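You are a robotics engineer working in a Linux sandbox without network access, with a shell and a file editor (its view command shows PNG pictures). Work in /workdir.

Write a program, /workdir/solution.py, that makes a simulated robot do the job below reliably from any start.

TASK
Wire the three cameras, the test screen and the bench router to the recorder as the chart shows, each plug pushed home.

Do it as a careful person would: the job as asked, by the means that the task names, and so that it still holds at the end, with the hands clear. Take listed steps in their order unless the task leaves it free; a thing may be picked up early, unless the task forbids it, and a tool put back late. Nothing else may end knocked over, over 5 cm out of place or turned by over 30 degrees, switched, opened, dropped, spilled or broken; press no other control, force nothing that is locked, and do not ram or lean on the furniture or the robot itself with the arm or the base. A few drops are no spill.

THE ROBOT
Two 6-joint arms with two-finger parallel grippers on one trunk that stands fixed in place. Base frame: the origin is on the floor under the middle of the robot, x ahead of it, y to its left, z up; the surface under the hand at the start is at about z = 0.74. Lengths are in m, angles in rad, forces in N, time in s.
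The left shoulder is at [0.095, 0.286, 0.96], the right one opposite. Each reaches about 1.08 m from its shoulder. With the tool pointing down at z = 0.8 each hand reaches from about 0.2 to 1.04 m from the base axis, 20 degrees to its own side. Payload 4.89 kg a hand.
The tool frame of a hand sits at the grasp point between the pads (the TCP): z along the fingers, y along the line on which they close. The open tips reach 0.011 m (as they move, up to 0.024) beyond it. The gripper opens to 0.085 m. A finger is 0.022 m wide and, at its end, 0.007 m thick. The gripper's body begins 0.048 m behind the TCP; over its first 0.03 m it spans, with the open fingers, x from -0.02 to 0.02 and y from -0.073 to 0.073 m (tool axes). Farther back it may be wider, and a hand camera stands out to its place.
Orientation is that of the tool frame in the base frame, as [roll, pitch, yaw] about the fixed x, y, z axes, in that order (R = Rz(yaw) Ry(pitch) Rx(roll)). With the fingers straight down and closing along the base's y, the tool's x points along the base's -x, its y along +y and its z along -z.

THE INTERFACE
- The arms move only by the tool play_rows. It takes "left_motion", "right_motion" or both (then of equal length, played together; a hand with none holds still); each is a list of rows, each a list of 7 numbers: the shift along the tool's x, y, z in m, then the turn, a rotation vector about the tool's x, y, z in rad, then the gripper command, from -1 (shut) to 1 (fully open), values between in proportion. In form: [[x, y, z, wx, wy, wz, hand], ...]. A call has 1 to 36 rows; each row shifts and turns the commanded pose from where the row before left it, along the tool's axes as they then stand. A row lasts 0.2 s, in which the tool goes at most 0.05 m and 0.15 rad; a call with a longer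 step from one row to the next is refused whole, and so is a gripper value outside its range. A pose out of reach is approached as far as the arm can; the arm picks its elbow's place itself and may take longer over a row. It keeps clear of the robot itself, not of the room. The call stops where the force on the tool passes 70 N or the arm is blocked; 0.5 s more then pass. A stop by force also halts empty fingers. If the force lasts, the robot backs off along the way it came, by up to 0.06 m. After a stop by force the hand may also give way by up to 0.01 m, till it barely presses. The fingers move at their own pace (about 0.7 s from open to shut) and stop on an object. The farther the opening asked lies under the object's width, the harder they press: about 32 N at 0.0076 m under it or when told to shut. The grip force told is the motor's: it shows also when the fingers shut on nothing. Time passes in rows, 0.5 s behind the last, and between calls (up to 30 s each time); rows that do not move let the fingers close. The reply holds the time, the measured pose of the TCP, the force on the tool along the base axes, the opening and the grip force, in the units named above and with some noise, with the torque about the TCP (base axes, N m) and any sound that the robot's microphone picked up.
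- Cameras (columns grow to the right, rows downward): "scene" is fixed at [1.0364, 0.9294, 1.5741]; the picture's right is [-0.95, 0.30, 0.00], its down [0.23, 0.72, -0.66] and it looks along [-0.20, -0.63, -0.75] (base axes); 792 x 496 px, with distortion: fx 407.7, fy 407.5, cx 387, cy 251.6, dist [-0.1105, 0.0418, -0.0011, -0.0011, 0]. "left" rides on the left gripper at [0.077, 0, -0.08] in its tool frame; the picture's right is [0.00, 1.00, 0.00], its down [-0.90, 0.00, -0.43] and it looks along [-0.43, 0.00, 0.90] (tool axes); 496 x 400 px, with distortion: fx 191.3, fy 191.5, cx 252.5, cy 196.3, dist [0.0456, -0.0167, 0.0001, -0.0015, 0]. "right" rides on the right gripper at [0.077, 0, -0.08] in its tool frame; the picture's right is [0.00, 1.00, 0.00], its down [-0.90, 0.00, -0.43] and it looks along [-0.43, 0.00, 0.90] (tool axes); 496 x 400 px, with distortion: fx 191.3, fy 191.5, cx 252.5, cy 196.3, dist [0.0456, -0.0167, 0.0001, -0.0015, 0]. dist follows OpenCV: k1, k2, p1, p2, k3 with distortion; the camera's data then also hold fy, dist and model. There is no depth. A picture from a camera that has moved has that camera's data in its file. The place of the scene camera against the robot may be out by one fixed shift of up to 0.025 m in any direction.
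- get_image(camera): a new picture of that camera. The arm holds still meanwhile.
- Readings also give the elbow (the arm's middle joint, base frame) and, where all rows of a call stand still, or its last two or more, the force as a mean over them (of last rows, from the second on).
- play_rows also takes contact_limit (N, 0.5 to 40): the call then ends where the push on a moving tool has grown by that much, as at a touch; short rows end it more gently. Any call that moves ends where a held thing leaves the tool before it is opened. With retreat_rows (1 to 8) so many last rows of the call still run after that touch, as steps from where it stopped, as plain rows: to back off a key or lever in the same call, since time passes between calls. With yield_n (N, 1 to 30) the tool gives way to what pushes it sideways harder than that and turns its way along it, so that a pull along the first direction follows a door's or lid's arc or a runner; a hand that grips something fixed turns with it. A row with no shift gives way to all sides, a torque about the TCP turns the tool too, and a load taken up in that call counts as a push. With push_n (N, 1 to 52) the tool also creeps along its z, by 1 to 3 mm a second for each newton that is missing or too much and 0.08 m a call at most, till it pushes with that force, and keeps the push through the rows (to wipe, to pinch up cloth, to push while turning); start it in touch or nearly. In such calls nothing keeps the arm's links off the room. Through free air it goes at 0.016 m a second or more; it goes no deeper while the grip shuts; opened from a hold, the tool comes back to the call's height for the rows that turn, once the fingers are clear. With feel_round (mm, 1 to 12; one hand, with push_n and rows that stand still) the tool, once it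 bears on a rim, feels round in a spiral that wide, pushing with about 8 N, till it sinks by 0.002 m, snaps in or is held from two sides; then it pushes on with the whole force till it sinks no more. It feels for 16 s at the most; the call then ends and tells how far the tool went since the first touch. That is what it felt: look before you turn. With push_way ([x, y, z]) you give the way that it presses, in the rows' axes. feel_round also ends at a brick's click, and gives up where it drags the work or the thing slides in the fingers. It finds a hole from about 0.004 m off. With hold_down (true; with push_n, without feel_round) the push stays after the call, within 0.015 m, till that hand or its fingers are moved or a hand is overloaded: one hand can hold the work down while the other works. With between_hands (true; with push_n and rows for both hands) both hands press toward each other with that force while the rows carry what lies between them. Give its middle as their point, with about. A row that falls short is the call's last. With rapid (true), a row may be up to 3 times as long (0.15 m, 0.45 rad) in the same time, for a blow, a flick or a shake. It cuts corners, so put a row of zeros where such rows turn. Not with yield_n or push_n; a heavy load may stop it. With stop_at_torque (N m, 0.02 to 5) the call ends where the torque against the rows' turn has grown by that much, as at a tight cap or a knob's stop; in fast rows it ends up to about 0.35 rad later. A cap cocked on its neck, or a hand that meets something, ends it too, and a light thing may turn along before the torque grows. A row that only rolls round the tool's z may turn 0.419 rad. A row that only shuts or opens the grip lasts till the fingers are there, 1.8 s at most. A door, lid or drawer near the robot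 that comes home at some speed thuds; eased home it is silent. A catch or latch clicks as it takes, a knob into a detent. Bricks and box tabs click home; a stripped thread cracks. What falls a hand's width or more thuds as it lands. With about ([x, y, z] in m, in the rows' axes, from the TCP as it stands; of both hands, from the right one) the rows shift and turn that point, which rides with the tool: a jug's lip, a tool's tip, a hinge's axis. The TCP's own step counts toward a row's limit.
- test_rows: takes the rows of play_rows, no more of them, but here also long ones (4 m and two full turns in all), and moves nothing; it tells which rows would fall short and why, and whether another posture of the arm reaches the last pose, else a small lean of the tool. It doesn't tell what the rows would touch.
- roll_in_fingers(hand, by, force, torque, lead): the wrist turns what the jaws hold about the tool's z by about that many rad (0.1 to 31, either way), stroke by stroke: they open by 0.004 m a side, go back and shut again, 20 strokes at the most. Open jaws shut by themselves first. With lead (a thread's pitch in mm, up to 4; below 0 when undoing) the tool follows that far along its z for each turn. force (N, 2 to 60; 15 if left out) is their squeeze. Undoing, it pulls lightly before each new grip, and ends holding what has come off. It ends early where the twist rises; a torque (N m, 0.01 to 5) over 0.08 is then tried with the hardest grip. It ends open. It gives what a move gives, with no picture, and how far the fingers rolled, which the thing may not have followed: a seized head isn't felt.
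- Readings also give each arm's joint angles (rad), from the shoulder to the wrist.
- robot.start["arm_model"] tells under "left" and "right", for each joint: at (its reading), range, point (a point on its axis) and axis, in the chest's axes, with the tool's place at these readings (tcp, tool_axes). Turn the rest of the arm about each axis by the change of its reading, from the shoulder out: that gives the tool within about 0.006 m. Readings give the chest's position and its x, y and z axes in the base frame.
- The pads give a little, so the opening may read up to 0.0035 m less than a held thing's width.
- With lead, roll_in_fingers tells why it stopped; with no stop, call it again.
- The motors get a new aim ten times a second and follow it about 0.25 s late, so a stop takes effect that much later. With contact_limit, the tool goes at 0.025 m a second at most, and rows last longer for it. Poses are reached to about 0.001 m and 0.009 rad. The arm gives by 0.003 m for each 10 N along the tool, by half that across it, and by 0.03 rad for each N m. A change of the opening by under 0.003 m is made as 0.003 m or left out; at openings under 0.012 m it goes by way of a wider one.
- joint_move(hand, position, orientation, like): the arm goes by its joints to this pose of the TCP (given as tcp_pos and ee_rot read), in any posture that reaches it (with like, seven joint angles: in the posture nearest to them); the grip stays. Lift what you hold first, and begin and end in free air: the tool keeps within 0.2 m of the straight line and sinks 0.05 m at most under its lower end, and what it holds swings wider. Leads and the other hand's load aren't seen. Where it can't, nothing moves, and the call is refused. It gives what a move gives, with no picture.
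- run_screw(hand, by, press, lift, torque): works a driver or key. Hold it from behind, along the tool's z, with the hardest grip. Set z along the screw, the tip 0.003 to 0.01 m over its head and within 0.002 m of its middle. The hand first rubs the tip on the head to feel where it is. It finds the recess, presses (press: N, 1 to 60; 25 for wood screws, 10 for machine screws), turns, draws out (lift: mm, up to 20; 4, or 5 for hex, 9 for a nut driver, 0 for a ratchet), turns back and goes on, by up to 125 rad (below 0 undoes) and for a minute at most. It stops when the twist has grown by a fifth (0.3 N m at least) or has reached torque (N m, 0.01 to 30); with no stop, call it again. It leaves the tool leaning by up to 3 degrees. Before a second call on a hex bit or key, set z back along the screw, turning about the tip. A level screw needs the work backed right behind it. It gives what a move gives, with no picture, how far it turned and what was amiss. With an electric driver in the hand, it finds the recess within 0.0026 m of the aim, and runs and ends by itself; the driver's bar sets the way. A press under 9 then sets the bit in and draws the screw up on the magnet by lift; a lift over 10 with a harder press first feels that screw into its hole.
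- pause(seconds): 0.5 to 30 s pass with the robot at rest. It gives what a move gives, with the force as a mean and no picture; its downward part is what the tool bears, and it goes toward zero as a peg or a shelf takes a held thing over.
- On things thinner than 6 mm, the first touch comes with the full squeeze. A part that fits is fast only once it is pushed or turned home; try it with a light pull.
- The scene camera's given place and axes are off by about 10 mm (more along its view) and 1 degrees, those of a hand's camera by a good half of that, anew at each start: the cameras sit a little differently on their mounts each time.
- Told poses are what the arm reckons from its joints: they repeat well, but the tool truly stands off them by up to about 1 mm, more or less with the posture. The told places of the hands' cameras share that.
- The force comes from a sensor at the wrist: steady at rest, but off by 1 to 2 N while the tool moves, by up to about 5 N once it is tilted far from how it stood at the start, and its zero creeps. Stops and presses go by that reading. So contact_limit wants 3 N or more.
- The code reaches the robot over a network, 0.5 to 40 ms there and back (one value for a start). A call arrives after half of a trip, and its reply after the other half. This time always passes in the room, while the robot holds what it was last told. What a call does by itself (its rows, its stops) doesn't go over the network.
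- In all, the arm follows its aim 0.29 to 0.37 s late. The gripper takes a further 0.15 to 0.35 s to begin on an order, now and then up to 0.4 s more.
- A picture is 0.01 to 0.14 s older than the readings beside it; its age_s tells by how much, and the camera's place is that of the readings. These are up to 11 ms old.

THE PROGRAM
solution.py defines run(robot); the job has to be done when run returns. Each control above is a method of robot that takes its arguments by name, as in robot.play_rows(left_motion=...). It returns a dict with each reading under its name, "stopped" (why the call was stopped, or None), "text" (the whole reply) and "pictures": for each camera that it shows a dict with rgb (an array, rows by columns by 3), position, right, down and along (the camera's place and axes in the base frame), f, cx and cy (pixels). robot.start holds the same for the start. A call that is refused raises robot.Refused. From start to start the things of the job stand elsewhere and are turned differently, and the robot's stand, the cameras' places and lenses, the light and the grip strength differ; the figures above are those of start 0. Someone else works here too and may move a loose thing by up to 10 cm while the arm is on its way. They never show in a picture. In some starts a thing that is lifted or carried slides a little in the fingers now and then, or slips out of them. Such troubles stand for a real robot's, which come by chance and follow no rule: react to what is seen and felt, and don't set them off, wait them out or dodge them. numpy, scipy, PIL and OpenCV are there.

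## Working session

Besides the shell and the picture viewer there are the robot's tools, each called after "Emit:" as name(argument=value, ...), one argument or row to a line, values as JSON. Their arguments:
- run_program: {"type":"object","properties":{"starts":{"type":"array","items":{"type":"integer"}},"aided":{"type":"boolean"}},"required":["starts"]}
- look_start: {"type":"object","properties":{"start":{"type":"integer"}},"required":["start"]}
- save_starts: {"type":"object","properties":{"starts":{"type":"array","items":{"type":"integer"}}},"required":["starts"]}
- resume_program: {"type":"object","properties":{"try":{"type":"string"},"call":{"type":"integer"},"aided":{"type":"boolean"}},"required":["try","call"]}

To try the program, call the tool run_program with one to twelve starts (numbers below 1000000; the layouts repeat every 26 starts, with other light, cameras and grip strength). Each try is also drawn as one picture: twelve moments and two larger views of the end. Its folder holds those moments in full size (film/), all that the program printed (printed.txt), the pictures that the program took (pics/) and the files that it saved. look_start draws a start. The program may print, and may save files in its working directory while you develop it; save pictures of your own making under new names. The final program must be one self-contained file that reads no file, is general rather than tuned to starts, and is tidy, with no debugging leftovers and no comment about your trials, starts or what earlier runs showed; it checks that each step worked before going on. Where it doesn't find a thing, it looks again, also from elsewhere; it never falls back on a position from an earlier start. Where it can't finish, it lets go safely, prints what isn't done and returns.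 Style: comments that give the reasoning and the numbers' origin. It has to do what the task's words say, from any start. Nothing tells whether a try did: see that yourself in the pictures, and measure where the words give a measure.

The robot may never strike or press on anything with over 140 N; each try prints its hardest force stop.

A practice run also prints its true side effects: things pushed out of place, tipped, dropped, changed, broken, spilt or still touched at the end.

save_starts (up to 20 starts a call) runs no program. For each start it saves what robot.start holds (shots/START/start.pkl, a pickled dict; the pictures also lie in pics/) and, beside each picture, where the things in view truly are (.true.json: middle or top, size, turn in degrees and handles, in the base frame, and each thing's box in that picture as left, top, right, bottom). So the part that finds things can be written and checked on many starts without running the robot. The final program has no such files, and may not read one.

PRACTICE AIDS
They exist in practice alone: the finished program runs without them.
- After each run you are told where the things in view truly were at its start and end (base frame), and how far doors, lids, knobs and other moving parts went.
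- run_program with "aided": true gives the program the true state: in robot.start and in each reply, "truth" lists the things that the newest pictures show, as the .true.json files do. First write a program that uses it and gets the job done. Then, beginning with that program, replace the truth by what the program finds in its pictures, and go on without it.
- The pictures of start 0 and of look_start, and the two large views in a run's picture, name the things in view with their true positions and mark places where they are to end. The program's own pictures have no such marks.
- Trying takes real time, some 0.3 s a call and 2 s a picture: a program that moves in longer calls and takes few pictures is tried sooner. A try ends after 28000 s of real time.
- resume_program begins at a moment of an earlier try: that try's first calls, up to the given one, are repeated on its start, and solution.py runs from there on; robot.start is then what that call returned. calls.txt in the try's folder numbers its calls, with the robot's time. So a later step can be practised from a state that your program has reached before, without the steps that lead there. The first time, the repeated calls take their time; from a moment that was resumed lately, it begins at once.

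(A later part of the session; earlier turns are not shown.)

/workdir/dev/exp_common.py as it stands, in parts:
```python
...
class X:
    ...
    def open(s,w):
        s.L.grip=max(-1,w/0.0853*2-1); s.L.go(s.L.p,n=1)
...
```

View /workdir/runs/024_start4011/film.png

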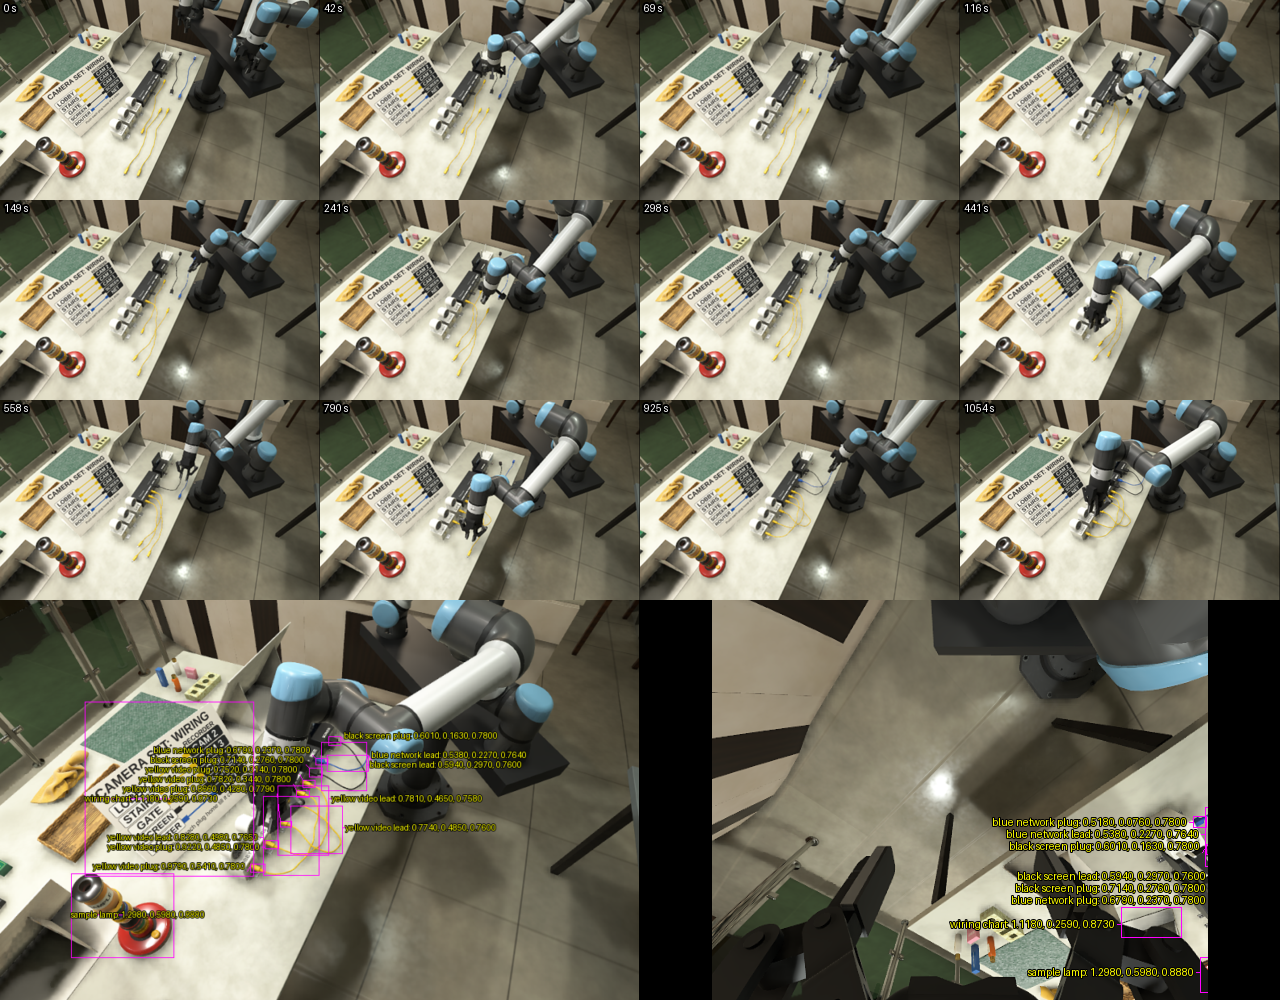

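```bash
cd /workdir; python - <<'E'
import glob,cv2,numpy as np
fs=sorted(glob.glob('runs/024_start4011/pics/*_left.png'))[-9:]
ims=[cv2.resize(cv2.rotate(cv2.imread(f),cv2.ROTATE_180),None,fx=1.5,fy=1.5,interpolation=cv2.INTER_CUBIC) for f in (fs[1],fs[7],fs[6],fs[5])]
cv2.imwrite('v/a.png',np.vstack([np.hstack(ims[:2]),np.hstack(ims[2:])]))
E
cat runs/024_start4011/pics/614_left.json; cut -d' ' -f4- runs/024_start4010/calls.txt | sort | uniq -c
```

```text
{"position": [0.857, 0.5373, 0.9907], "right": [-0.5739, 0.819, -0.0027], "down": [0.5186, 0.3659, 0.7728], "along": [0.6339, 0.4421, -0.6346], "f": 191.3, "cx": 252.5, "cy": 196.3, "fy": 191.5, "dist": [0.0456, -0.0167, 0.0001, -0.0015, 0], "model": "radial", "age_s": 0.029}    195 get_image
    496 play_rows
```

View /workdir/v/a.png

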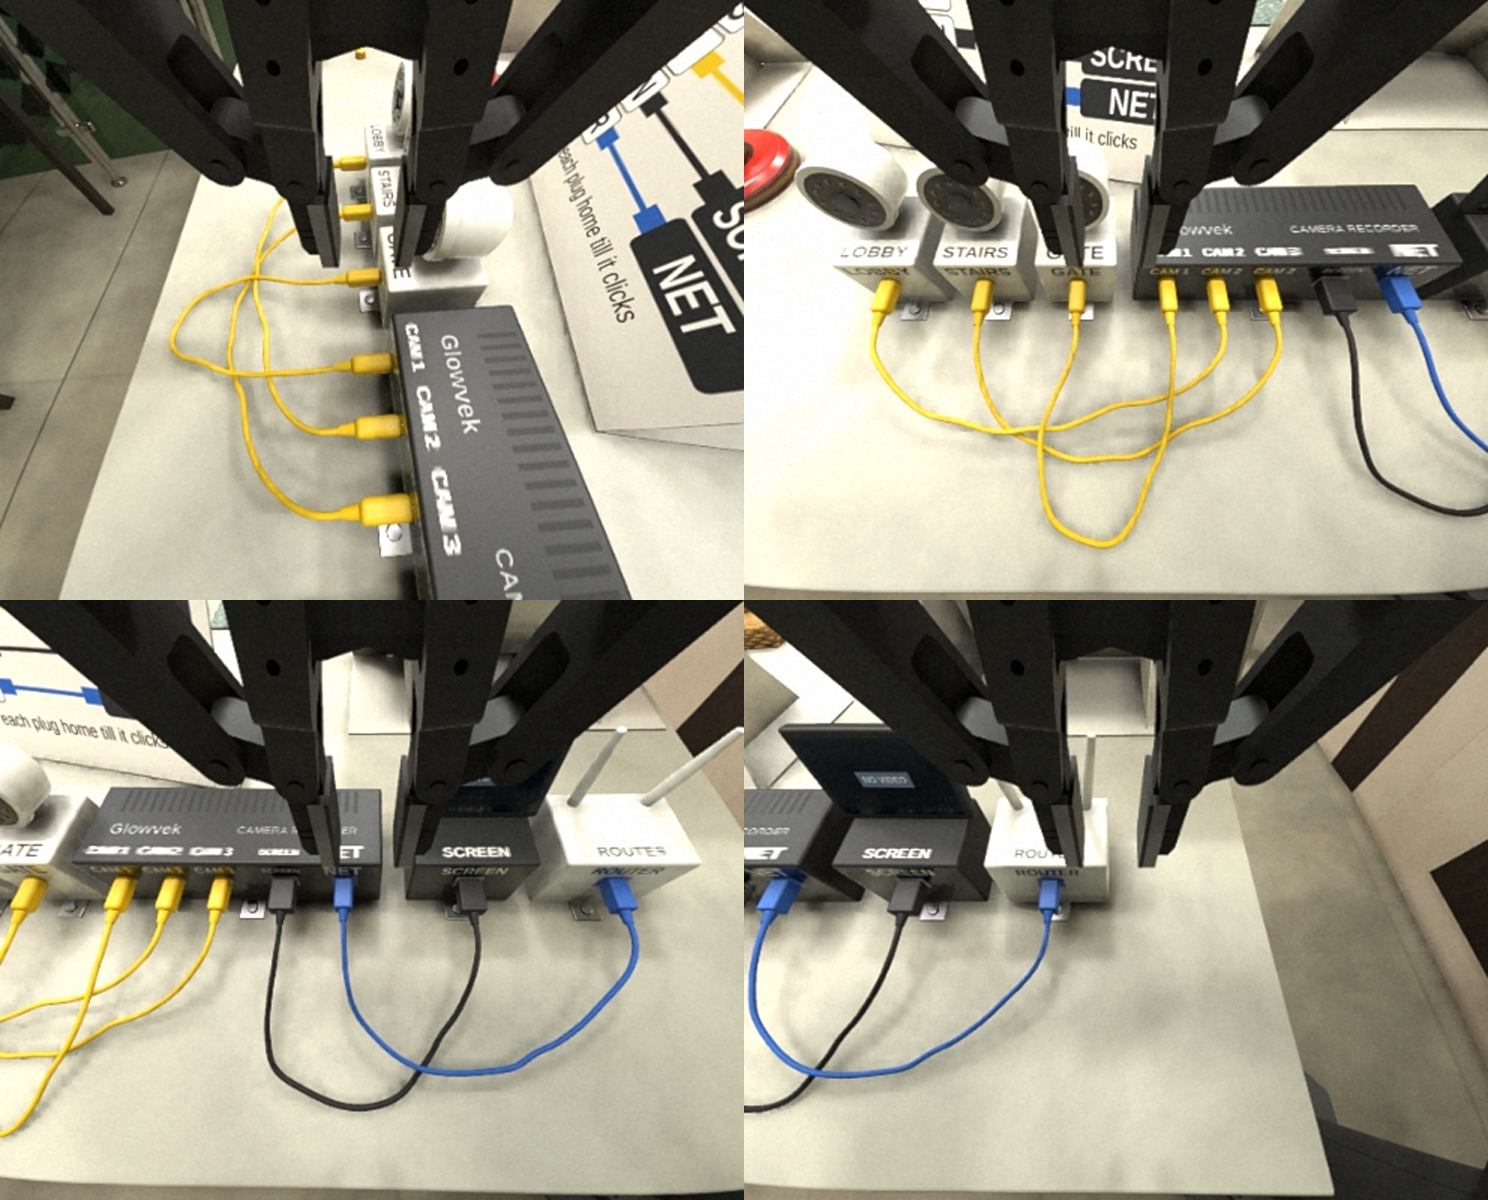

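```bash
cd /workdir; python - <<'E'
import glob,cv2,numpy as np
rows=[]
for d in sorted(glob.glob('runs/024_*')):
    fs=sorted(glob.glob(d+'/pics/*_left.png'))
    def im(f): return cv2.resize(cv2.rotate(cv2.imread(f),cv2.ROTATE_180),(496,400))
    k=[f for f in fs if not f.split('/')[-1].startswith('000')]
    rows.append(np.hstack([im(k[1]),im(k[-4])[:, 0:250]]))
cv2.imwrite('v/a.png',np.vstack([np.hstack(rows[i:i+2]) for i in range(0,8,2)]))
E
```

```text
(no output)
```

View /workdir/v/a.png

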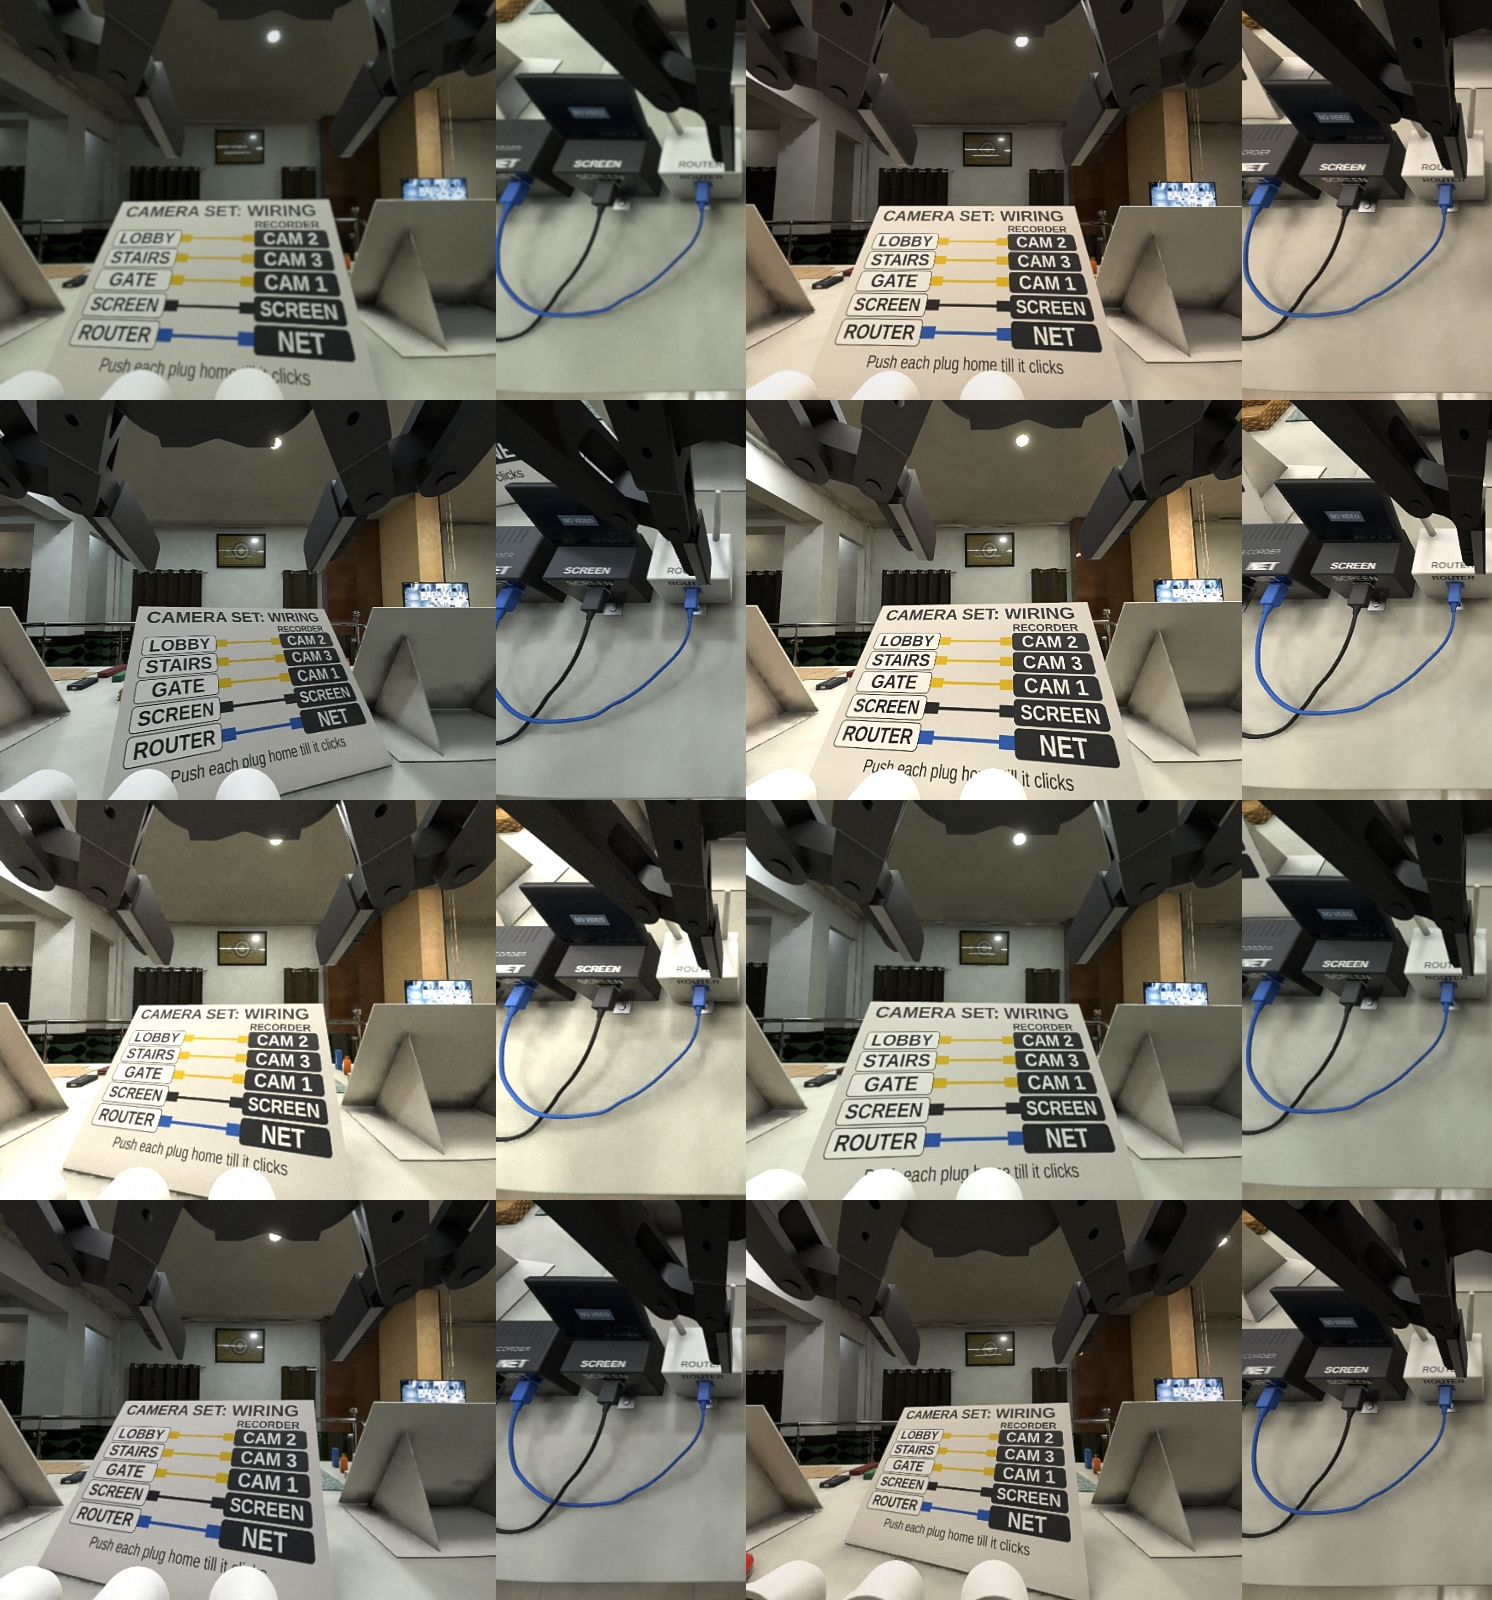

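Emit:
run_program(
  starts=[4017,4019,4021,4022,4024,4025,4027,4029],
  aided=false,
)

```text
start 4017: the program ran to its end; ended at 1228 s after 632 calls; force stops 0; side effects: none; picture: runs/025_start4017/film.png
truly, at the start (base frame, m): yellow video lead middle [0.818, 0.486, 0.743]; yellow video plug middle [0.959, 0.627, 0.746], turned -45.0 degrees; yellow video plug middle [0.676, 0.346, 0.746], turned 135.0 degrees; yellow video lead middle [0.86, 0.393, 0.744]; yellow video plug middle [1.035, 0.482, 0.746], turned -72.0 degrees; yellow video plug middle [0.69, 0.292, 0.747], turned 118.0 degrees; yellow video lead middle [0.762, 0.321, 0.744]; yellow video plug middle [0.936, 0.408, 0.747], turned -75.0 degrees; yellow video plug middle [0.598, 0.209, 0.746], turned 123.0 degrees; black screen lead middle [0.645, 0.145, 0.744]; black screen plug middle [0.805, 0.265, 0.746], turned -52.0 degrees; black screen plug middle [0.48, 0.034, 0.746], turned 122.0 degrees; blue network lead middle [0.579, 0.098, 0.743]; blue network plug middle [0.724, 0.236, 0.746], turned -49.0 degrees; blue network plug middle [0.44, -0.048, 0.746], turned 134.0 degrees; caddy leaflet middle [0.864, -0.234, 0.873], turned 45.0 degrees
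truly, at the end (base frame, m): yellow video lead middle [0.897, 0.429, 0.769]; yellow video plug middle [1.05, 0.471, 0.78], turned -135.0 degrees; yellow video plug middle [0.853, 0.274, 0.78], turned -136.0 degrees; yellow video lead middle [0.85, 0.395, 0.763]; yellow video plug middle [0.993, 0.414, 0.78], turned -135.0 degrees; yellow video plug middle [0.823, 0.244, 0.78], turned -135.0 degrees; yellow video lead middle [0.853, 0.417, 0.759]; yellow video plug middle [0.937, 0.358, 0.78], turned -135.0 degrees; yellow video plug middle [0.882, 0.303, 0.78], turned -135.0 degrees; black screen lead middle [0.664, 0.227, 0.76]; black screen plug middle [0.784, 0.206, 0.78], turned -135.0 degrees; black screen plug middle [0.671, 0.093, 0.78], turned -135.0 degrees; blue network lead middle [0.609, 0.155, 0.759]; blue network plug middle [0.75, 0.167, 0.78], turned -135.0 degrees; blue network plug middle [0.588, 0.006, 0.78], turned -135.0 degrees; sample lamp middle [1.368, 0.527, 0.888], turned -135.0 degrees
All ten plugs are home.

start 4019: the program ran to its end; ended at 1138 s after 595 calls; force stops 0; side effects: none; picture: runs/025_start4019/film.png
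truly, at the start (base frame, m): yellow video lead middle [0.874, 0.562, 0.743]; yellow video plug middle [1.019, 0.699, 0.746], turned -47.0 degrees; yellow video plug middle [0.728, 0.425, 0.746], turned 133.0 degrees; yellow video lead middle [0.903, 0.508, 0.743]; yellow video plug middle [1.067, 0.622, 0.746], turned -54.0 degrees; yellow video plug middle [0.747, 0.384, 0.746], turned 134.0 degrees; yellow video lead middle [0.795, 0.341, 0.743]; yellow video plug middle [0.921, 0.495, 0.746], turned -27.0 degrees; yellow video plug middle [0.648, 0.205, 0.746], turned 137.0 degrees; black screen lead middle [0.554, 0.158, 0.743]; black screen plug middle [0.702, 0.292, 0.746], turned -48.0 degrees; black screen plug middle [0.407, 0.024, 0.746], turned 132.0 degrees; blue network lead middle [0.472, 0.195, 0.743]; blue network plug middle [0.608, 0.345, 0.746], turned -42.0 degrees; blue network plug middle [0.335, 0.046, 0.746], turned 138.0 degrees; caddy leaflet middle [0.828, -0.199, 0.873], turned 45.0 degrees
truly, at the end (base frame, m): yellow video lead middle [0.814, 0.431, 0.767]; yellow video plug middle [0.958, 0.449, 0.78], turned -135.0 degrees; yellow video plug middle [0.788, 0.279, 0.78], turned -135.0 degrees; yellow video lead middle [0.865, 0.463, 0.762]; yellow video plug middle [1.014, 0.506, 0.78], turned -135.0 degrees; yellow video plug middle [0.817, 0.309, 0.78], turned -135.0 degrees; yellow video lead middle [0.807, 0.448, 0.759]; yellow video plug middle [0.901, 0.393, 0.779], turned -136.0 degrees; yellow video plug middle [0.847, 0.338, 0.78], turned -135.0 degrees; black screen lead middle [0.63, 0.263, 0.759]; black screen plug middle [0.749, 0.241, 0.779], turned -135.0 degrees; black screen plug middle [0.636, 0.128, 0.779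], turned -135.0 degrees; blue network lead middle [0.573, 0.192, 0.763]; blue network plug middle [0.714, 0.202, 0.78], turned -134.0 degrees; blue network plug middle [0.553, 0.041, 0.78], turned -135.0 degrees; sample lamp middle [1.333, 0.562, 0.888], turned -135.0 degrees
All ten plugs are home.

start 4021: the program ran to its end; ended at 1136 s after 600 calls; force stops 0; side effects: none; picture: runs/025_start4021/film.png
truly, at the start (base frame, m): yellow video lead middle [0.83, 0.531, 0.743]; yellow video plug middle [0.989, 0.651, 0.746], turned -54.0 degrees; yellow video plug middle [0.669, 0.413, 0.746], turned 125.0 degrees; yellow video lead middle [0.863, 0.625, 0.743]; yellow video plug middle [0.988, 0.78, 0.746], turned -38.0 degrees; yellow video plug middle [0.728, 0.48, 0.746], turned 132.0 degrees; yellow video lead middle [0.737, 0.332, 0.743]; yellow video plug middle [0.886, 0.466, 0.746], turned -48.0 degrees; yellow video plug middle [0.588, 0.199, 0.746], turned 132.0 degrees; black screen lead middle [0.552, 0.252, 0.743]; black screen plug middle [0.698, 0.388, 0.746], turned -47.0 degrees; black screen plug middle [0.405, 0.117, 0.746], turned 133.0 degrees; blue network lead middle [0.494, 0.287, 0.743]; blue network plug middle [0.632, 0.436, 0.746], turned -43.0 degrees; blue network plug middle [0.356, 0.139, 0.746], turned 137.0 degrees; caddy leaflet middle [0.828, -0.128, 0.873], turned 45.0 degrees
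truly, at the end (base frame, m): yellow video lead middle [0.865, 0.532, 0.765]; yellow video plug middle [1.014, 0.577, 0.78], turned -135.0 degrees; yellow video plug middle [0.817, 0.379, 0.78], turned -136.0 degrees; yellow video lead middle [0.808, 0.519, 0.76]; yellow video plug middle [0.901, 0.463, 0.78], turned -135.0 degrees; yellow video plug middle [0.847, 0.409, 0.78], turned -135.0 degrees; yellow video lead middle [0.817, 0.5, 0.759]; yellow video plug middle [0.958, 0.521, 0.781], turned -136.0 degrees; yellow video plug middle [0.788, 0.35, 0.779], turned -135.0 degrees; black screen lead middle [0.63, 0.333, 0.759]; black screen plug middle [0.749, 0.312, 0.78], turned -135.0 degrees; black screen plug middle [0.636, 0.198, 0.779], turned -135.0 degrees; blue network lead middle [0.574, 0.263, 0.763]; blue network plug middle [0.715, 0.273, 0.78], turned -135.0 degrees; blue network plug middle [0.553, 0.112, 0.78], turned -135.0 degrees; sample lamp middle [1.333, 0.633, 0.888], turned -135.0 degrees
All ten plugs are home.

start 4022: the program ran to its end; ended at 1021 s after 540 calls; force stops 0; side effects: none; picture: runs/025_start4022/film.png
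truly, at the start (base frame, m): yellow video lead middle [0.83, 0.561, 0.743]; yellow video plug middle [0.972, 0.701, 0.746], turned -46.0 degrees; yellow video plug middle [0.687, 0.421, 0.746], turned 134.0 degrees; yellow video lead middle [0.872, 0.508, 0.743]; yellow video plug middle [1.027, 0.633, 0.746], turned -51.0 degrees; yellow video plug middle [0.717, 0.382, 0.746], turned 129.0 degrees; yellow video lead middle [0.725, 0.284, 0.743]; yellow video plug middle [0.864, 0.427, 0.746], turned -44.0 degrees; yellow video plug middle [0.585, 0.142, 0.746], turned 136.0 degrees; black screen lead middle [0.537, 0.155, 0.743]; black screen plug middle [0.681, 0.293, 0.746], turned -46.0 degrees; black screen plug middle [0.393, 0.017, 0.746], turned 134.0 degrees; blue network lead middle [0.513, 0.206, 0.743]; blue network plug middle [0.658, 0.348, 0.746], turned -45.0 degrees; blue network plug middle [0.369, 0.064, 0.746], turned 135.0 degrees; caddy leaflet middle [0.828, -0.199, 0.873], turned 45.0 degrees
truly, at the end (base frame, m): yellow video lead middle [0.809, 0.449, 0.76]; yellow video plug middle [0.901, 0.393, 0.779], turned -135.0 degrees; yellow video plug middle [0.847, 0.338, 0.78], turned -135.0 degrees; yellow video lead middle [0.816, 0.429, 0.758]; yellow video plug middle [0.958, 0.449, 0.78], turned -135.0 degrees; yellow video plug middle [0.787, 0.279, 0.78], turned -135.0 degrees; yellow video lead middle [0.863, 0.463, 0.764]; yellow video plug middle [1.014, 0.506, 0.779], turned -135.0 degrees; yellow video plug middle [0.817, 0.309, 0.78], turned -135.0 degrees; black screen lead middle [0.629, 0.262, 0.76]; black screen plug middle [0.749, 0.241, 0.78], turned -135.0 degrees; black screen plug middle [0.636, 0.128, 0.78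], turned -134.0 degrees; blue network lead middle [0.573, 0.192, 0.764]; blue network plug middle [0.714, 0.202, 0.78], turned -134.0 degrees; blue network plug middle [0.553, 0.041, 0.78], turned -135.0 degrees; sample lamp middle [1.333, 0.562, 0.888], turned -135.0 degrees
All ten plugs are home.

start 4024: the program ran to its end; ended at 1311 s after 664 calls; force stops 0; side effects: none; picture: runs/025_start4024/film.png
truly, at the start (base frame, m): yellow video lead middle [0.916, 0.574, 0.743]; yellow video plug middle [1.094, 0.666, 0.746], turned -61.0 degrees; yellow video plug middle [0.738, 0.483, 0.746], turned 119.0 degrees; yellow video lead middle [0.922, 0.579, 0.744]; yellow video plug middle [1.069, 0.708, 0.746], turned -59.0 degrees; yellow video plug middle [0.8, 0.422, 0.746], turned 145.0 degrees; yellow video lead middle [0.786, 0.415, 0.744]; yellow video plug middle [0.943, 0.532, 0.747], turned -63.0 degrees; yellow video plug middle [0.644, 0.277, 0.746], turned 131.0 degrees; black screen lead middle [0.508, 0.228, 0.743]; black screen plug middle [0.645, 0.373, 0.746], turned -44.0 degrees; black screen plug middle [0.37, 0.084, 0.746], turned 136.0 degrees; blue network lead middle [0.47, 0.282, 0.743]; blue network plug middle [0.613, 0.424, 0.746], turned -45.0 degrees; blue network plug middle [0.326, 0.139, 0.746], turned 135.0 degrees; caddy leaflet middle [0.793, -0.164, 0.873], turned 45.0 degrees
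truly, at the end (base frame, m): yellow video lead middle [0.828, 0.499, 0.764]; yellow video plug middle [0.979, 0.541, 0.78], turned -134.0 degrees; yellow video plug middle [0.782, 0.344, 0.779], turned -136.0 degrees; yellow video lead middle [0.78, 0.465, 0.758]; yellow video plug middle [0.922, 0.485, 0.78], turned -134.0 degrees; yellow video plug middle [0.752, 0.314, 0.78], turned -135.0 degrees; yellow video lead middle [0.773, 0.484, 0.76]; yellow video plug middle [0.866, 0.428, 0.779], turned -135.0 degrees; yellow video plug middle [0.811, 0.374, 0.78], turned -135.0 degrees; black screen lead middle [0.594, 0.298, 0.759]; black screen plug middle [0.714, 0.276, 0.779], turned -135.0 degrees; black screen plug middle [0.601, 0.163, 0.78], turned -135.0 degrees; blue network lead middle [0.538, 0.228, 0.763]; blue network plug middle [0.679, 0.237, 0.78], turned -134.0 degrees; blue network plug middle [0.518, 0.076, 0.78], turned -135.0 degrees; sample lamp middle [1.298, 0.598, 0.888], turned -135.0 degrees
All ten plugs are home.

start 4025: the program ran to its end; ended at 1072 s after 562 calls; force stops 0; side effects: none; picture: runs/025_start4025/film.png
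truly, at the start (base frame, m): yellow video lead middle [0.838, 0.599, 0.744]; yellow video plug middle [1.009, 0.702, 0.746], turned -59.0 degrees; yellow video plug middle [0.662, 0.505, 0.746], turned 118.0 degrees; yellow video lead middle [0.775, 0.57, 0.743]; yellow video plug middle [0.907, 0.716, 0.746], turned -45.0 degrees; yellow video plug middle [0.633, 0.437, 0.746], turned 122.0 degrees; yellow video lead middle [0.692, 0.378, 0.743]; yellow video plug middle [0.849, 0.501, 0.746], turned -52.0 degrees; yellow video plug middle [0.534, 0.255, 0.746], turned 128.0 degrees; black screen lead middle [0.461, 0.206, 0.743]; black screen plug middle [0.575, 0.369, 0.746], turned -35.0 degrees; black screen plug middle [0.346, 0.043, 0.746], turned 145.0 degrees; blue network lead middle [0.426, 0.285, 0.743]; blue network plug middle [0.567, 0.431, 0.746], turned -44.0 degrees; blue network plug middle [0.286, 0.139, 0.746], turned 136.0 degrees; caddy leaflet middle [0.758, -0.128, 0.873], turned 45.0 degrees
truly, at the end (base frame, m): yellow video lead middle [0.789, 0.534, 0.763]; yellow video plug middle [0.943, 0.577, 0.779], turned -135.0 degrees; yellow video plug middle [0.746, 0.38, 0.78], turned -136.0 degrees; yellow video lead middle [0.754, 0.526, 0.758]; yellow video plug middle [0.83, 0.464, 0.78], turned -135.0 degrees; yellow video plug middle [0.776, 0.409, 0.78], turned -135.0 degrees; yellow video lead middle [0.75, 0.499, 0.759]; yellow video plug middle [0.887, 0.52, 0.78], turned -135.0 degrees; yellow video plug middle [0.717, 0.35, 0.78], turned -135.0 degrees; black screen lead middle [0.558, 0.333, 0.76]; black screen plug middle [0.678, 0.312, 0.78], turned -135.0 degrees; black screen plug middle [0.565, 0.199, 0.78], turned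 -135.0 degrees; blue network lead middle [0.503, 0.263, 0.763]; blue network plug middle [0.644, 0.273, 0.78], turned -135.0 degrees; blue network plug middle [0.482, 0.112, 0.78], turned -135.0 degrees; sample lamp middle [1.262, 0.633, 0.888], turned -135.0 degrees
All ten plugs are home.

start 4027: the program ran to its end; ended at 1137 s after 598 calls; force stops 0; side effects: none; picture: runs/025_start4027/film.png
truly, at the start (base frame, m): yellow video lead middle [0.858, 0.558, 0.743]; yellow video plug middle [1.012, 0.685, 0.746], turned -50.0 degrees; yellow video plug middle [0.704, 0.43, 0.746], turned 130.0 degrees; yellow video lead middle [0.913, 0.467, 0.743]; yellow video plug middle [1.035, 0.624, 0.746], turned -38.0 degrees; yellow video plug middle [0.79, 0.309, 0.746], turned 142.0 degrees; yellow video lead middle [0.701, 0.269, 0.743]; yellow video plug middle [0.832, 0.419, 0.746], turned -41.0 degrees; yellow video plug middle [0.57, 0.119, 0.746], turned 139.0 degrees; black screen lead middle [0.561, 0.172, 0.743]; black screen plug middle [0.688, 0.327, 0.746], turned -39.0 degrees; black screen plug middle [0.435, 0.018, 0.746], turned 141.0 degrees; blue network lead middle [0.489, 0.19, 0.743]; blue network plug middle [0.635, 0.33, 0.746], turned -46.0 degrees; blue network plug middle [0.342, 0.05, 0.746], turned 134.0 degrees; caddy leaflet middle [0.828, -0.199, 0.873], turned 45.0 degrees
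truly, at the end (base frame, m): yellow video lead middle [0.816, 0.429, 0.759]; yellow video plug middle [0.958, 0.449, 0.78], turned -135.0 degrees; yellow video plug middle [0.787, 0.279, 0.78], turned -135.0 degrees; yellow video lead middle [0.808, 0.449, 0.76]; yellow video plug middle [0.901, 0.393, 0.78], turned -135.0 degrees; yellow video plug middle [0.847, 0.338, 0.78], turned -135.0 degrees; yellow video lead middle [0.865, 0.462, 0.762]; yellow video plug middle [1.014, 0.506, 0.78], turned -135.0 degrees; yellow video plug middle [0.817, 0.309, 0.78], turned -135.0 degrees; black screen lead middle [0.629, 0.262, 0.759]; black screen plug middle [0.749, 0.241, 0.779], turned -135.0 degrees; black screen plug middle [0.636, 0.128, 0.78], turned -135.0 degrees; blue network lead middle [0.573, 0.192, 0.764]; blue network plug middle [0.714, 0.202, 0.78], turned -135.0 degrees; blue network plug middle [0.553, 0.041, 0.78], turned -135.0 degrees; sample lamp middle [1.333, 0.562, 0.888], turned -135.0 degrees
All ten plugs are home.

start 4029: the program ran to its end; ended at 1230 s after 622 calls; force stops 0; side effects: none; picture: runs/025_start4029/film.png
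truly, at the start (base frame, m): yellow video lead middle [0.929, 0.543, 0.743]; yellow video plug middle [1.099, 0.649, 0.746], turned -58.0 degrees; yellow video plug middle [0.76, 0.437, 0.746], turned 122.0 degrees; yellow video lead middle [0.905, 0.472, 0.743]; yellow video plug middle [1.025, 0.631, 0.746], turned -37.0 degrees; yellow video plug middle [0.785, 0.312, 0.746], turned 143.0 degrees; yellow video lead middle [0.728, 0.27, 0.743]; yellow video plug middle [0.847, 0.43, 0.746], turned -37.0 degrees; yellow video plug middle [0.609, 0.109, 0.746], turned 143.0 degrees; black screen lead middle [0.579, 0.128, 0.743]; black screen plug middle [0.701, 0.285, 0.746], turned -38.0 degrees; black screen plug middle [0.457, -0.03, 0.746], turned 142.0 degrees; blue network lead middle [0.499, 0.195, 0.743]; blue network plug middle [0.636, 0.345, 0.746], turned -42.0 degrees; blue network plug middle [0.362, 0.046, 0.746], turned 138.0 degrees; caddy leaflet middle [0.828, -0.199, 0.873], turned 45.0 degrees
truly, at the end (base frame, m): yellow video lead middle [0.816, 0.429, 0.758]; yellow video plug middle [0.958, 0.449, 0.779], turned -135.0 degrees; yellow video plug middle [0.788, 0.279, 0.78], turned -135.0 degrees; yellow video lead middle [0.81, 0.449, 0.76]; yellow video plug middle [0.901, 0.393, 0.78], turned -135.0 degrees; yellow video plug middle [0.847, 0.338, 0.78], turned -135.0 degrees; yellow video lead middle [0.863, 0.463, 0.765]; yellow video plug middle [1.014, 0.506, 0.78], turned -135.0 degrees; yellow video plug middle [0.817, 0.309, 0.78], turned -135.0 degrees; black screen lead middle [0.629, 0.262, 0.76]; black screen plug middle [0.749, 0.241, 0.78], turned -135.0 degrees; black screen plug middle [0.636, 0.128, 0.78],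 turned -135.0 degrees; blue network lead middle [0.573, 0.192, 0.763]; blue network plug middle [0.714, 0.202, 0.78], turned -135.0 degrees; blue network plug middle [0.553, 0.041, 0.78], turned -135.0 degrees; sample lamp middle [1.333, 0.562, 0.888], turned -135.0 degrees
All ten plugs are home.
```

```bash
cd /workdir; md5sum solution.py runs/025_start4029/solution.py runs/024_start4006/solution.py; cat > dev/moves.py <<'E'
import glob,sys
def moves(d):
    L=[l.split() for l in open(d+'/calls.txt') if l[0].isdigit()]
    kinds=[l[3] for l in L]; t=[float(l[1]) for l in L]
    img=[i for i,k in enumerate(kinds) if k=='get_image']
    out=[]
    for n in range(1,len(img)-1):
        gap=img[n+1]-img[n]-1
        before=img[n]-img[n-1]-1
        if gap>=3 : out.append((n,gap,before,[round(t[i]-t[i-1],1) for i in range(img[n]+1,img[n+1])]))
    return out
if __name__=='__main__':
    for d in sys.argv[1:]:
        m=moves(d)
        print(d,len(m),' '.join(f'{g}' for n,g,b,_ in m))
        for n,g,b,ts in m:
            if g<18: print('     pic',n,g,ts)
E
python dev/moves.py runs/024_* runs/025_*
```

```text
b10e006f35ced885b473c4d0e88c6048  solution.py
b10e006f35ced885b473c4d0e88c6048  runs/025_start4029/solution.py
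b10e006f35ced885b473c4d0e88c6048  runs/024_start4006/solution.py
runs/024_start4006 12 23 32 23 9 24 24 23 24 41 9 28 23
     pic 57 9 [2.5, 1.7, 1.2, 7.0, 2.8, 1.3, 2.6, 3.7, 5.5]
     pic 117 9 [2.5, 1.7, 1.6, 4.5, 2.9, 1.2, 2.7, 3.9, 1.6]
runs/024_start4007 13 9 9 9 24 23 23 25 25 25 25 24 24 24
     pic 27 9 [2.6, 1.7, 1.2, 13.7, 2.8, 1.3, 2.7, 3.6, 1.9]
     pic 37 9 [2.6, 1.6, 1.3, 5.5, 3.1, 1.3, 2.6, 4.4, 1.8]
     pic 47 9 [2.6, 1.7, 1.3, 4.0, 2.8, 1.3, 2.6, 3.6, 5.5]
runs/024_start4008 14 9 24 9 25 25 9 24 24 23 9 23 24 24 27
     pic 32 9 [2.6, 1.7, 1.2, 10.7, 3.0, 1.2, 2.7, 3.7, 1.7]
     pic 62 9 [2.6, 1.7, 1.2, 5.1, 2.9, 1.2, 2.7, 3.9, 5.5]
     pic 107 9 [2.6, 1.6, 1.5, 7.5, 2.9, 1.3, 2.6, 3.7, 3.3]
     pic 147 9 [2.5, 1.7, 1.5, 4.2, 3.0, 1.3, 2.6, 3.7, 1.7]
runs/024_start4010 16 9 9 9 9 9 25 24 24 25 24 24 9 24 24 24 25
     pic 27 9 [2.7, 1.6, 1.4, 10.9, 2.7, 1.2, 2.7, 3.6, 1.8]
     pic 37 9 [2.5, 1.6, 1.4, 4.2, 2.8, 1.2, 2.6, 3.6, 5.4]
     pic 47 9 [2.5, 1.6, 1.4, 4.8, 2.8, 1.6, 2.6, 3.8, 5.4]
     pic 57 9 [2.6, 1.6, 1.2, 3.9, 3.0, 1.3, 2.6, 3.8, 5.5]
     pic 67 9 [2.5, 1.7, 1.2, 4.4, 2.9, 1.2, 2.6, 3.6, 5.5]
     pic 137 9 [2.5, 1.7, 1.2, 5.2, 2.9, 1.2, 2.6, 4.2, 1.6]
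runs/024_start4011 12 24 9 23 9 24 23 23 22 24 23 24 23
     pic 37 9 [2.6, 1.6, 1.4, 6.6, 3.1, 1.3, 2.6, 3.9, 1.5]
     pic 57 9 [2.6, 1.6, 1.4, 8.4, 2.9, 1.5, 2.6, 3.7, 5.4]
runs/024_start4013 12 9 24 9 24 25 24 24 24 24 24 24 25
     pic 27 9 [2.6, 1.7, 1.3, 12.9, 3.0, 1.2, 2.7, 3.8, 1.7]
     pic 47 9 [2.6, 1.7, 1.5, 5.7, 2.9, 1.3, 2.7, 3.7, 5.5]
runs/024_start4014 16 9 9 9 9 23 9 9 23 24 23 24 25 24 24 24 23
     pic 27 9 [2.6, 1.7, 1.3, 11.1, 2.8, 1.3, 2.7, 3.7, 1.9]
     pic 37 9 [2.6, 1.7, 1.5, 10.6, 3.0, 1.3, 2.7, 3.9, 5.5]
     pic 47 9 [2.6, 1.7, 1.3, 6.1, 2.9, 1.3, 2.7, 3.7, 5.5]
     pic 57 9 [2.6, 1.7, 1.5, 4.0, 3.1, 1.3, 2.7, 3.9, 5.5]
     pic 77 9 [2.6, 1.7, 1.3, 5.1, 3.1, 1.3, 2.7, 3.6, 5.5]
     pic 87 9 [2.6, 1.7, 1.4, 8.4, 3.0, 1.3, 2.7, 4.0, 1.5]
runs/024_start4016 13 9 9 22 23 23 24 24 23 23 9 23 23 24
     pic 27 9 [2.5, 1.6, 1.5, 10.5, 3.0, 1.2, 2.7, 3.8, 1.5]
     pic 37 9 [2.5, 1.7, 1.2, 5.0, 2.8, 1.2, 2.6, 3.7, 5.4]
     pic 117 9 [2.6, 1.6, 1.2, 5.1, 3.0, 1.3, 2.6, 4.1, 1.6]
runs/025_start4017 14 9 9 24 9 23 24 25 9 24 25 25 25 24 23
     pic 27 9 [2.6, 1.8, 1.5, 13.6, 3.1, 1.3, 2.7, 4.0, 2.0]
     pic 37 9 [2.6, 1.9, 1.3, 5.0, 2.8, 1.3, 2.8, 3.9, 5.6]
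     pic 57 9 [2.6, 1.7, 1.6, 5.2, 2.9, 1.4, 2.7, 3.7, 3.2]
     pic 97 9 [2.7, 1.7, 1.3, 4.7, 3.0, 1.3, 2.7, 3.8, 5.5]
runs/025_start4019 13 9 9 26 23 23 22 24 22 22 25 9 23 24
     pic 27 9 [2.6, 1.6, 1.7, 10.6, 3.0, 1.9, 2.6, 3.9, 1.7]
     pic 37 9 [2.6, 1.6, 1.3, 4.8, 3.0, 1.3, 2.6, 3.9, 5.5]
     pic 127 9 [2.5, 1.7, 1.3, 4.0, 3.0, 1.3, 2.7, 3.9, 1.9]
runs/025_start4021 13 9 9 23 23 23 24 23 9 23 29 25 23 23
     pic 27 9 [2.5, 1.6, 1.4, 11.0, 2.7, 1.2, 2.6, 3.6, 1.6]
     pic 37 9 [2.4, 1.8, 1.4, 6.1, 3.1, 1.0, 2.6, 3.8, 3.6]
     pic 97 9 [2.5, 1.6, 1.4, 4.0, 2.9, 1.4, 2.6, 3.6, 5.5]
runs/025_start4022 11 9 23 23 23 28 23 23 22 24 25 23
     pic 27 9 [2.6, 1.7, 1.3, 13.3, 3.1, 1.3, 2.7, 4.0, 1.7]
runs/025_start4024 15 9 9 9 9 25 25 9 24 24 24 25 24 25 25 24
     pic 27 9 [2.6, 1.8, 1.5, 4.7, 3.1, 2.0, 2.8, 3.8, 5.5]
     pic 37 9 [2.6, 1.8, 1.3, 5.3, 3.0, 1.3, 2.8, 3.7, 5.5]
     pic 47 9 [2.7, 1.7, 1.5, 8.8, 3.0, 1.4, 2.7, 3.8, 1.7]
     pic 57 9 [2.6, 1.8, 1.5, 7.0, 3.1, 1.6, 2.7, 4.1, 2.1]
     pic 87 9 [2.6, 1.8, 1.5, 8.3, 3.2, 1.3, 2.7, 3.8, 5.5]
runs/025_start4025 12 9 22 9 22 23 23 23 24 23 24 23 23
     pic 27 9 [2.6, 1.7, 1.2, 10.0, 2.8, 1.3, 2.7, 3.6, 1.9]
     pic 47 9 [2.6, 1.7, 1.4, 4.5, 3.0, 1.3, 2.7, 3.8, 5.4]
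runs/025_start4027 13 9 24 23 9 23 23 23 23 27 23 9 24 24
     pic 27 9 [2.5, 1.6, 1.3, 12.9, 2.9, 1.2, 2.7, 3.8, 1.4]
     pic 57 9 [2.5, 1.6, 1.4, 6.4, 2.8, 1.2, 2.6, 3.7, 5.4]
     pic 127 9 [2.5, 1.6, 1.2, 5.5, 2.9, 1.0, 2.6, 3.6, 1.8]
runs/025_start4029 14 9 24 23 9 9 23 23 23 9 23 23 23 23 24
     pic 27 9 [2.6, 1.7, 1.7, 13.4, 3.2, 1.3, 2.7, 3.9, 1.7]
     pic 57 9 [2.6, 1.7, 1.3, 4.8, 3.0, 1.3, 2.7, 4.0, 5.5]
     pic 67 9 [2.6, 1.7, 1.3, 7.9, 2.8, 1.3, 2.7, 3.7, 5.5]
     pic 107 9 [2.6, 1.8, 1.5, 3.6, 2.9, 1.3, 2.7, 3.7, 1.8]
```

```bash
cd /workdir; python - <<'E'
import glob,cv2,numpy as np
for tag,out in (('024','b'),('025','a')):
    rows=[]
    for d in sorted(glob.glob(f'runs/{tag}_*')):
        fs=sorted(glob.glob(d+'/pics/*_left.png'))
        def im(f): return cv2.rotate(cv2.imread(f),cv2.ROTATE_180)[130:]
        r=np.hstack([im(fs[-2])[:,40:400],im(fs[-3])[:,130:480]]).copy()
        cv2.putText(r,d[-4:],(5,260),0,0.7,(0,0,255),2)
        rows.append(r)
    cv2.imwrite(f'v/{out}.png',np.vstack([np.hstack(rows[i:i+2]) for i in range(0,8,2)]))
E
```

```text
(no output)
```

View /workdir/v/a.png

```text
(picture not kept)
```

```bash
cd /workdir; md5sum solution.py runs/02[45]_*/solution.py | cut -d' ' -f1 | uniq -c; python -m py_compile solution.py && echo compiles; grep -nE "TEST\[|TEST\.|log\(|mark\(|keep\(|#D|open\(|truth|pickle|imwrite" solution.py || echo "no leftovers"; cat runs/02[45]_*/printed.txt | sort | uniq -c
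```

```text
     17 b10e006f35ced885b473c4d0e88c6048
compiles
no leftovers
     16 All ten plugs are home.
```

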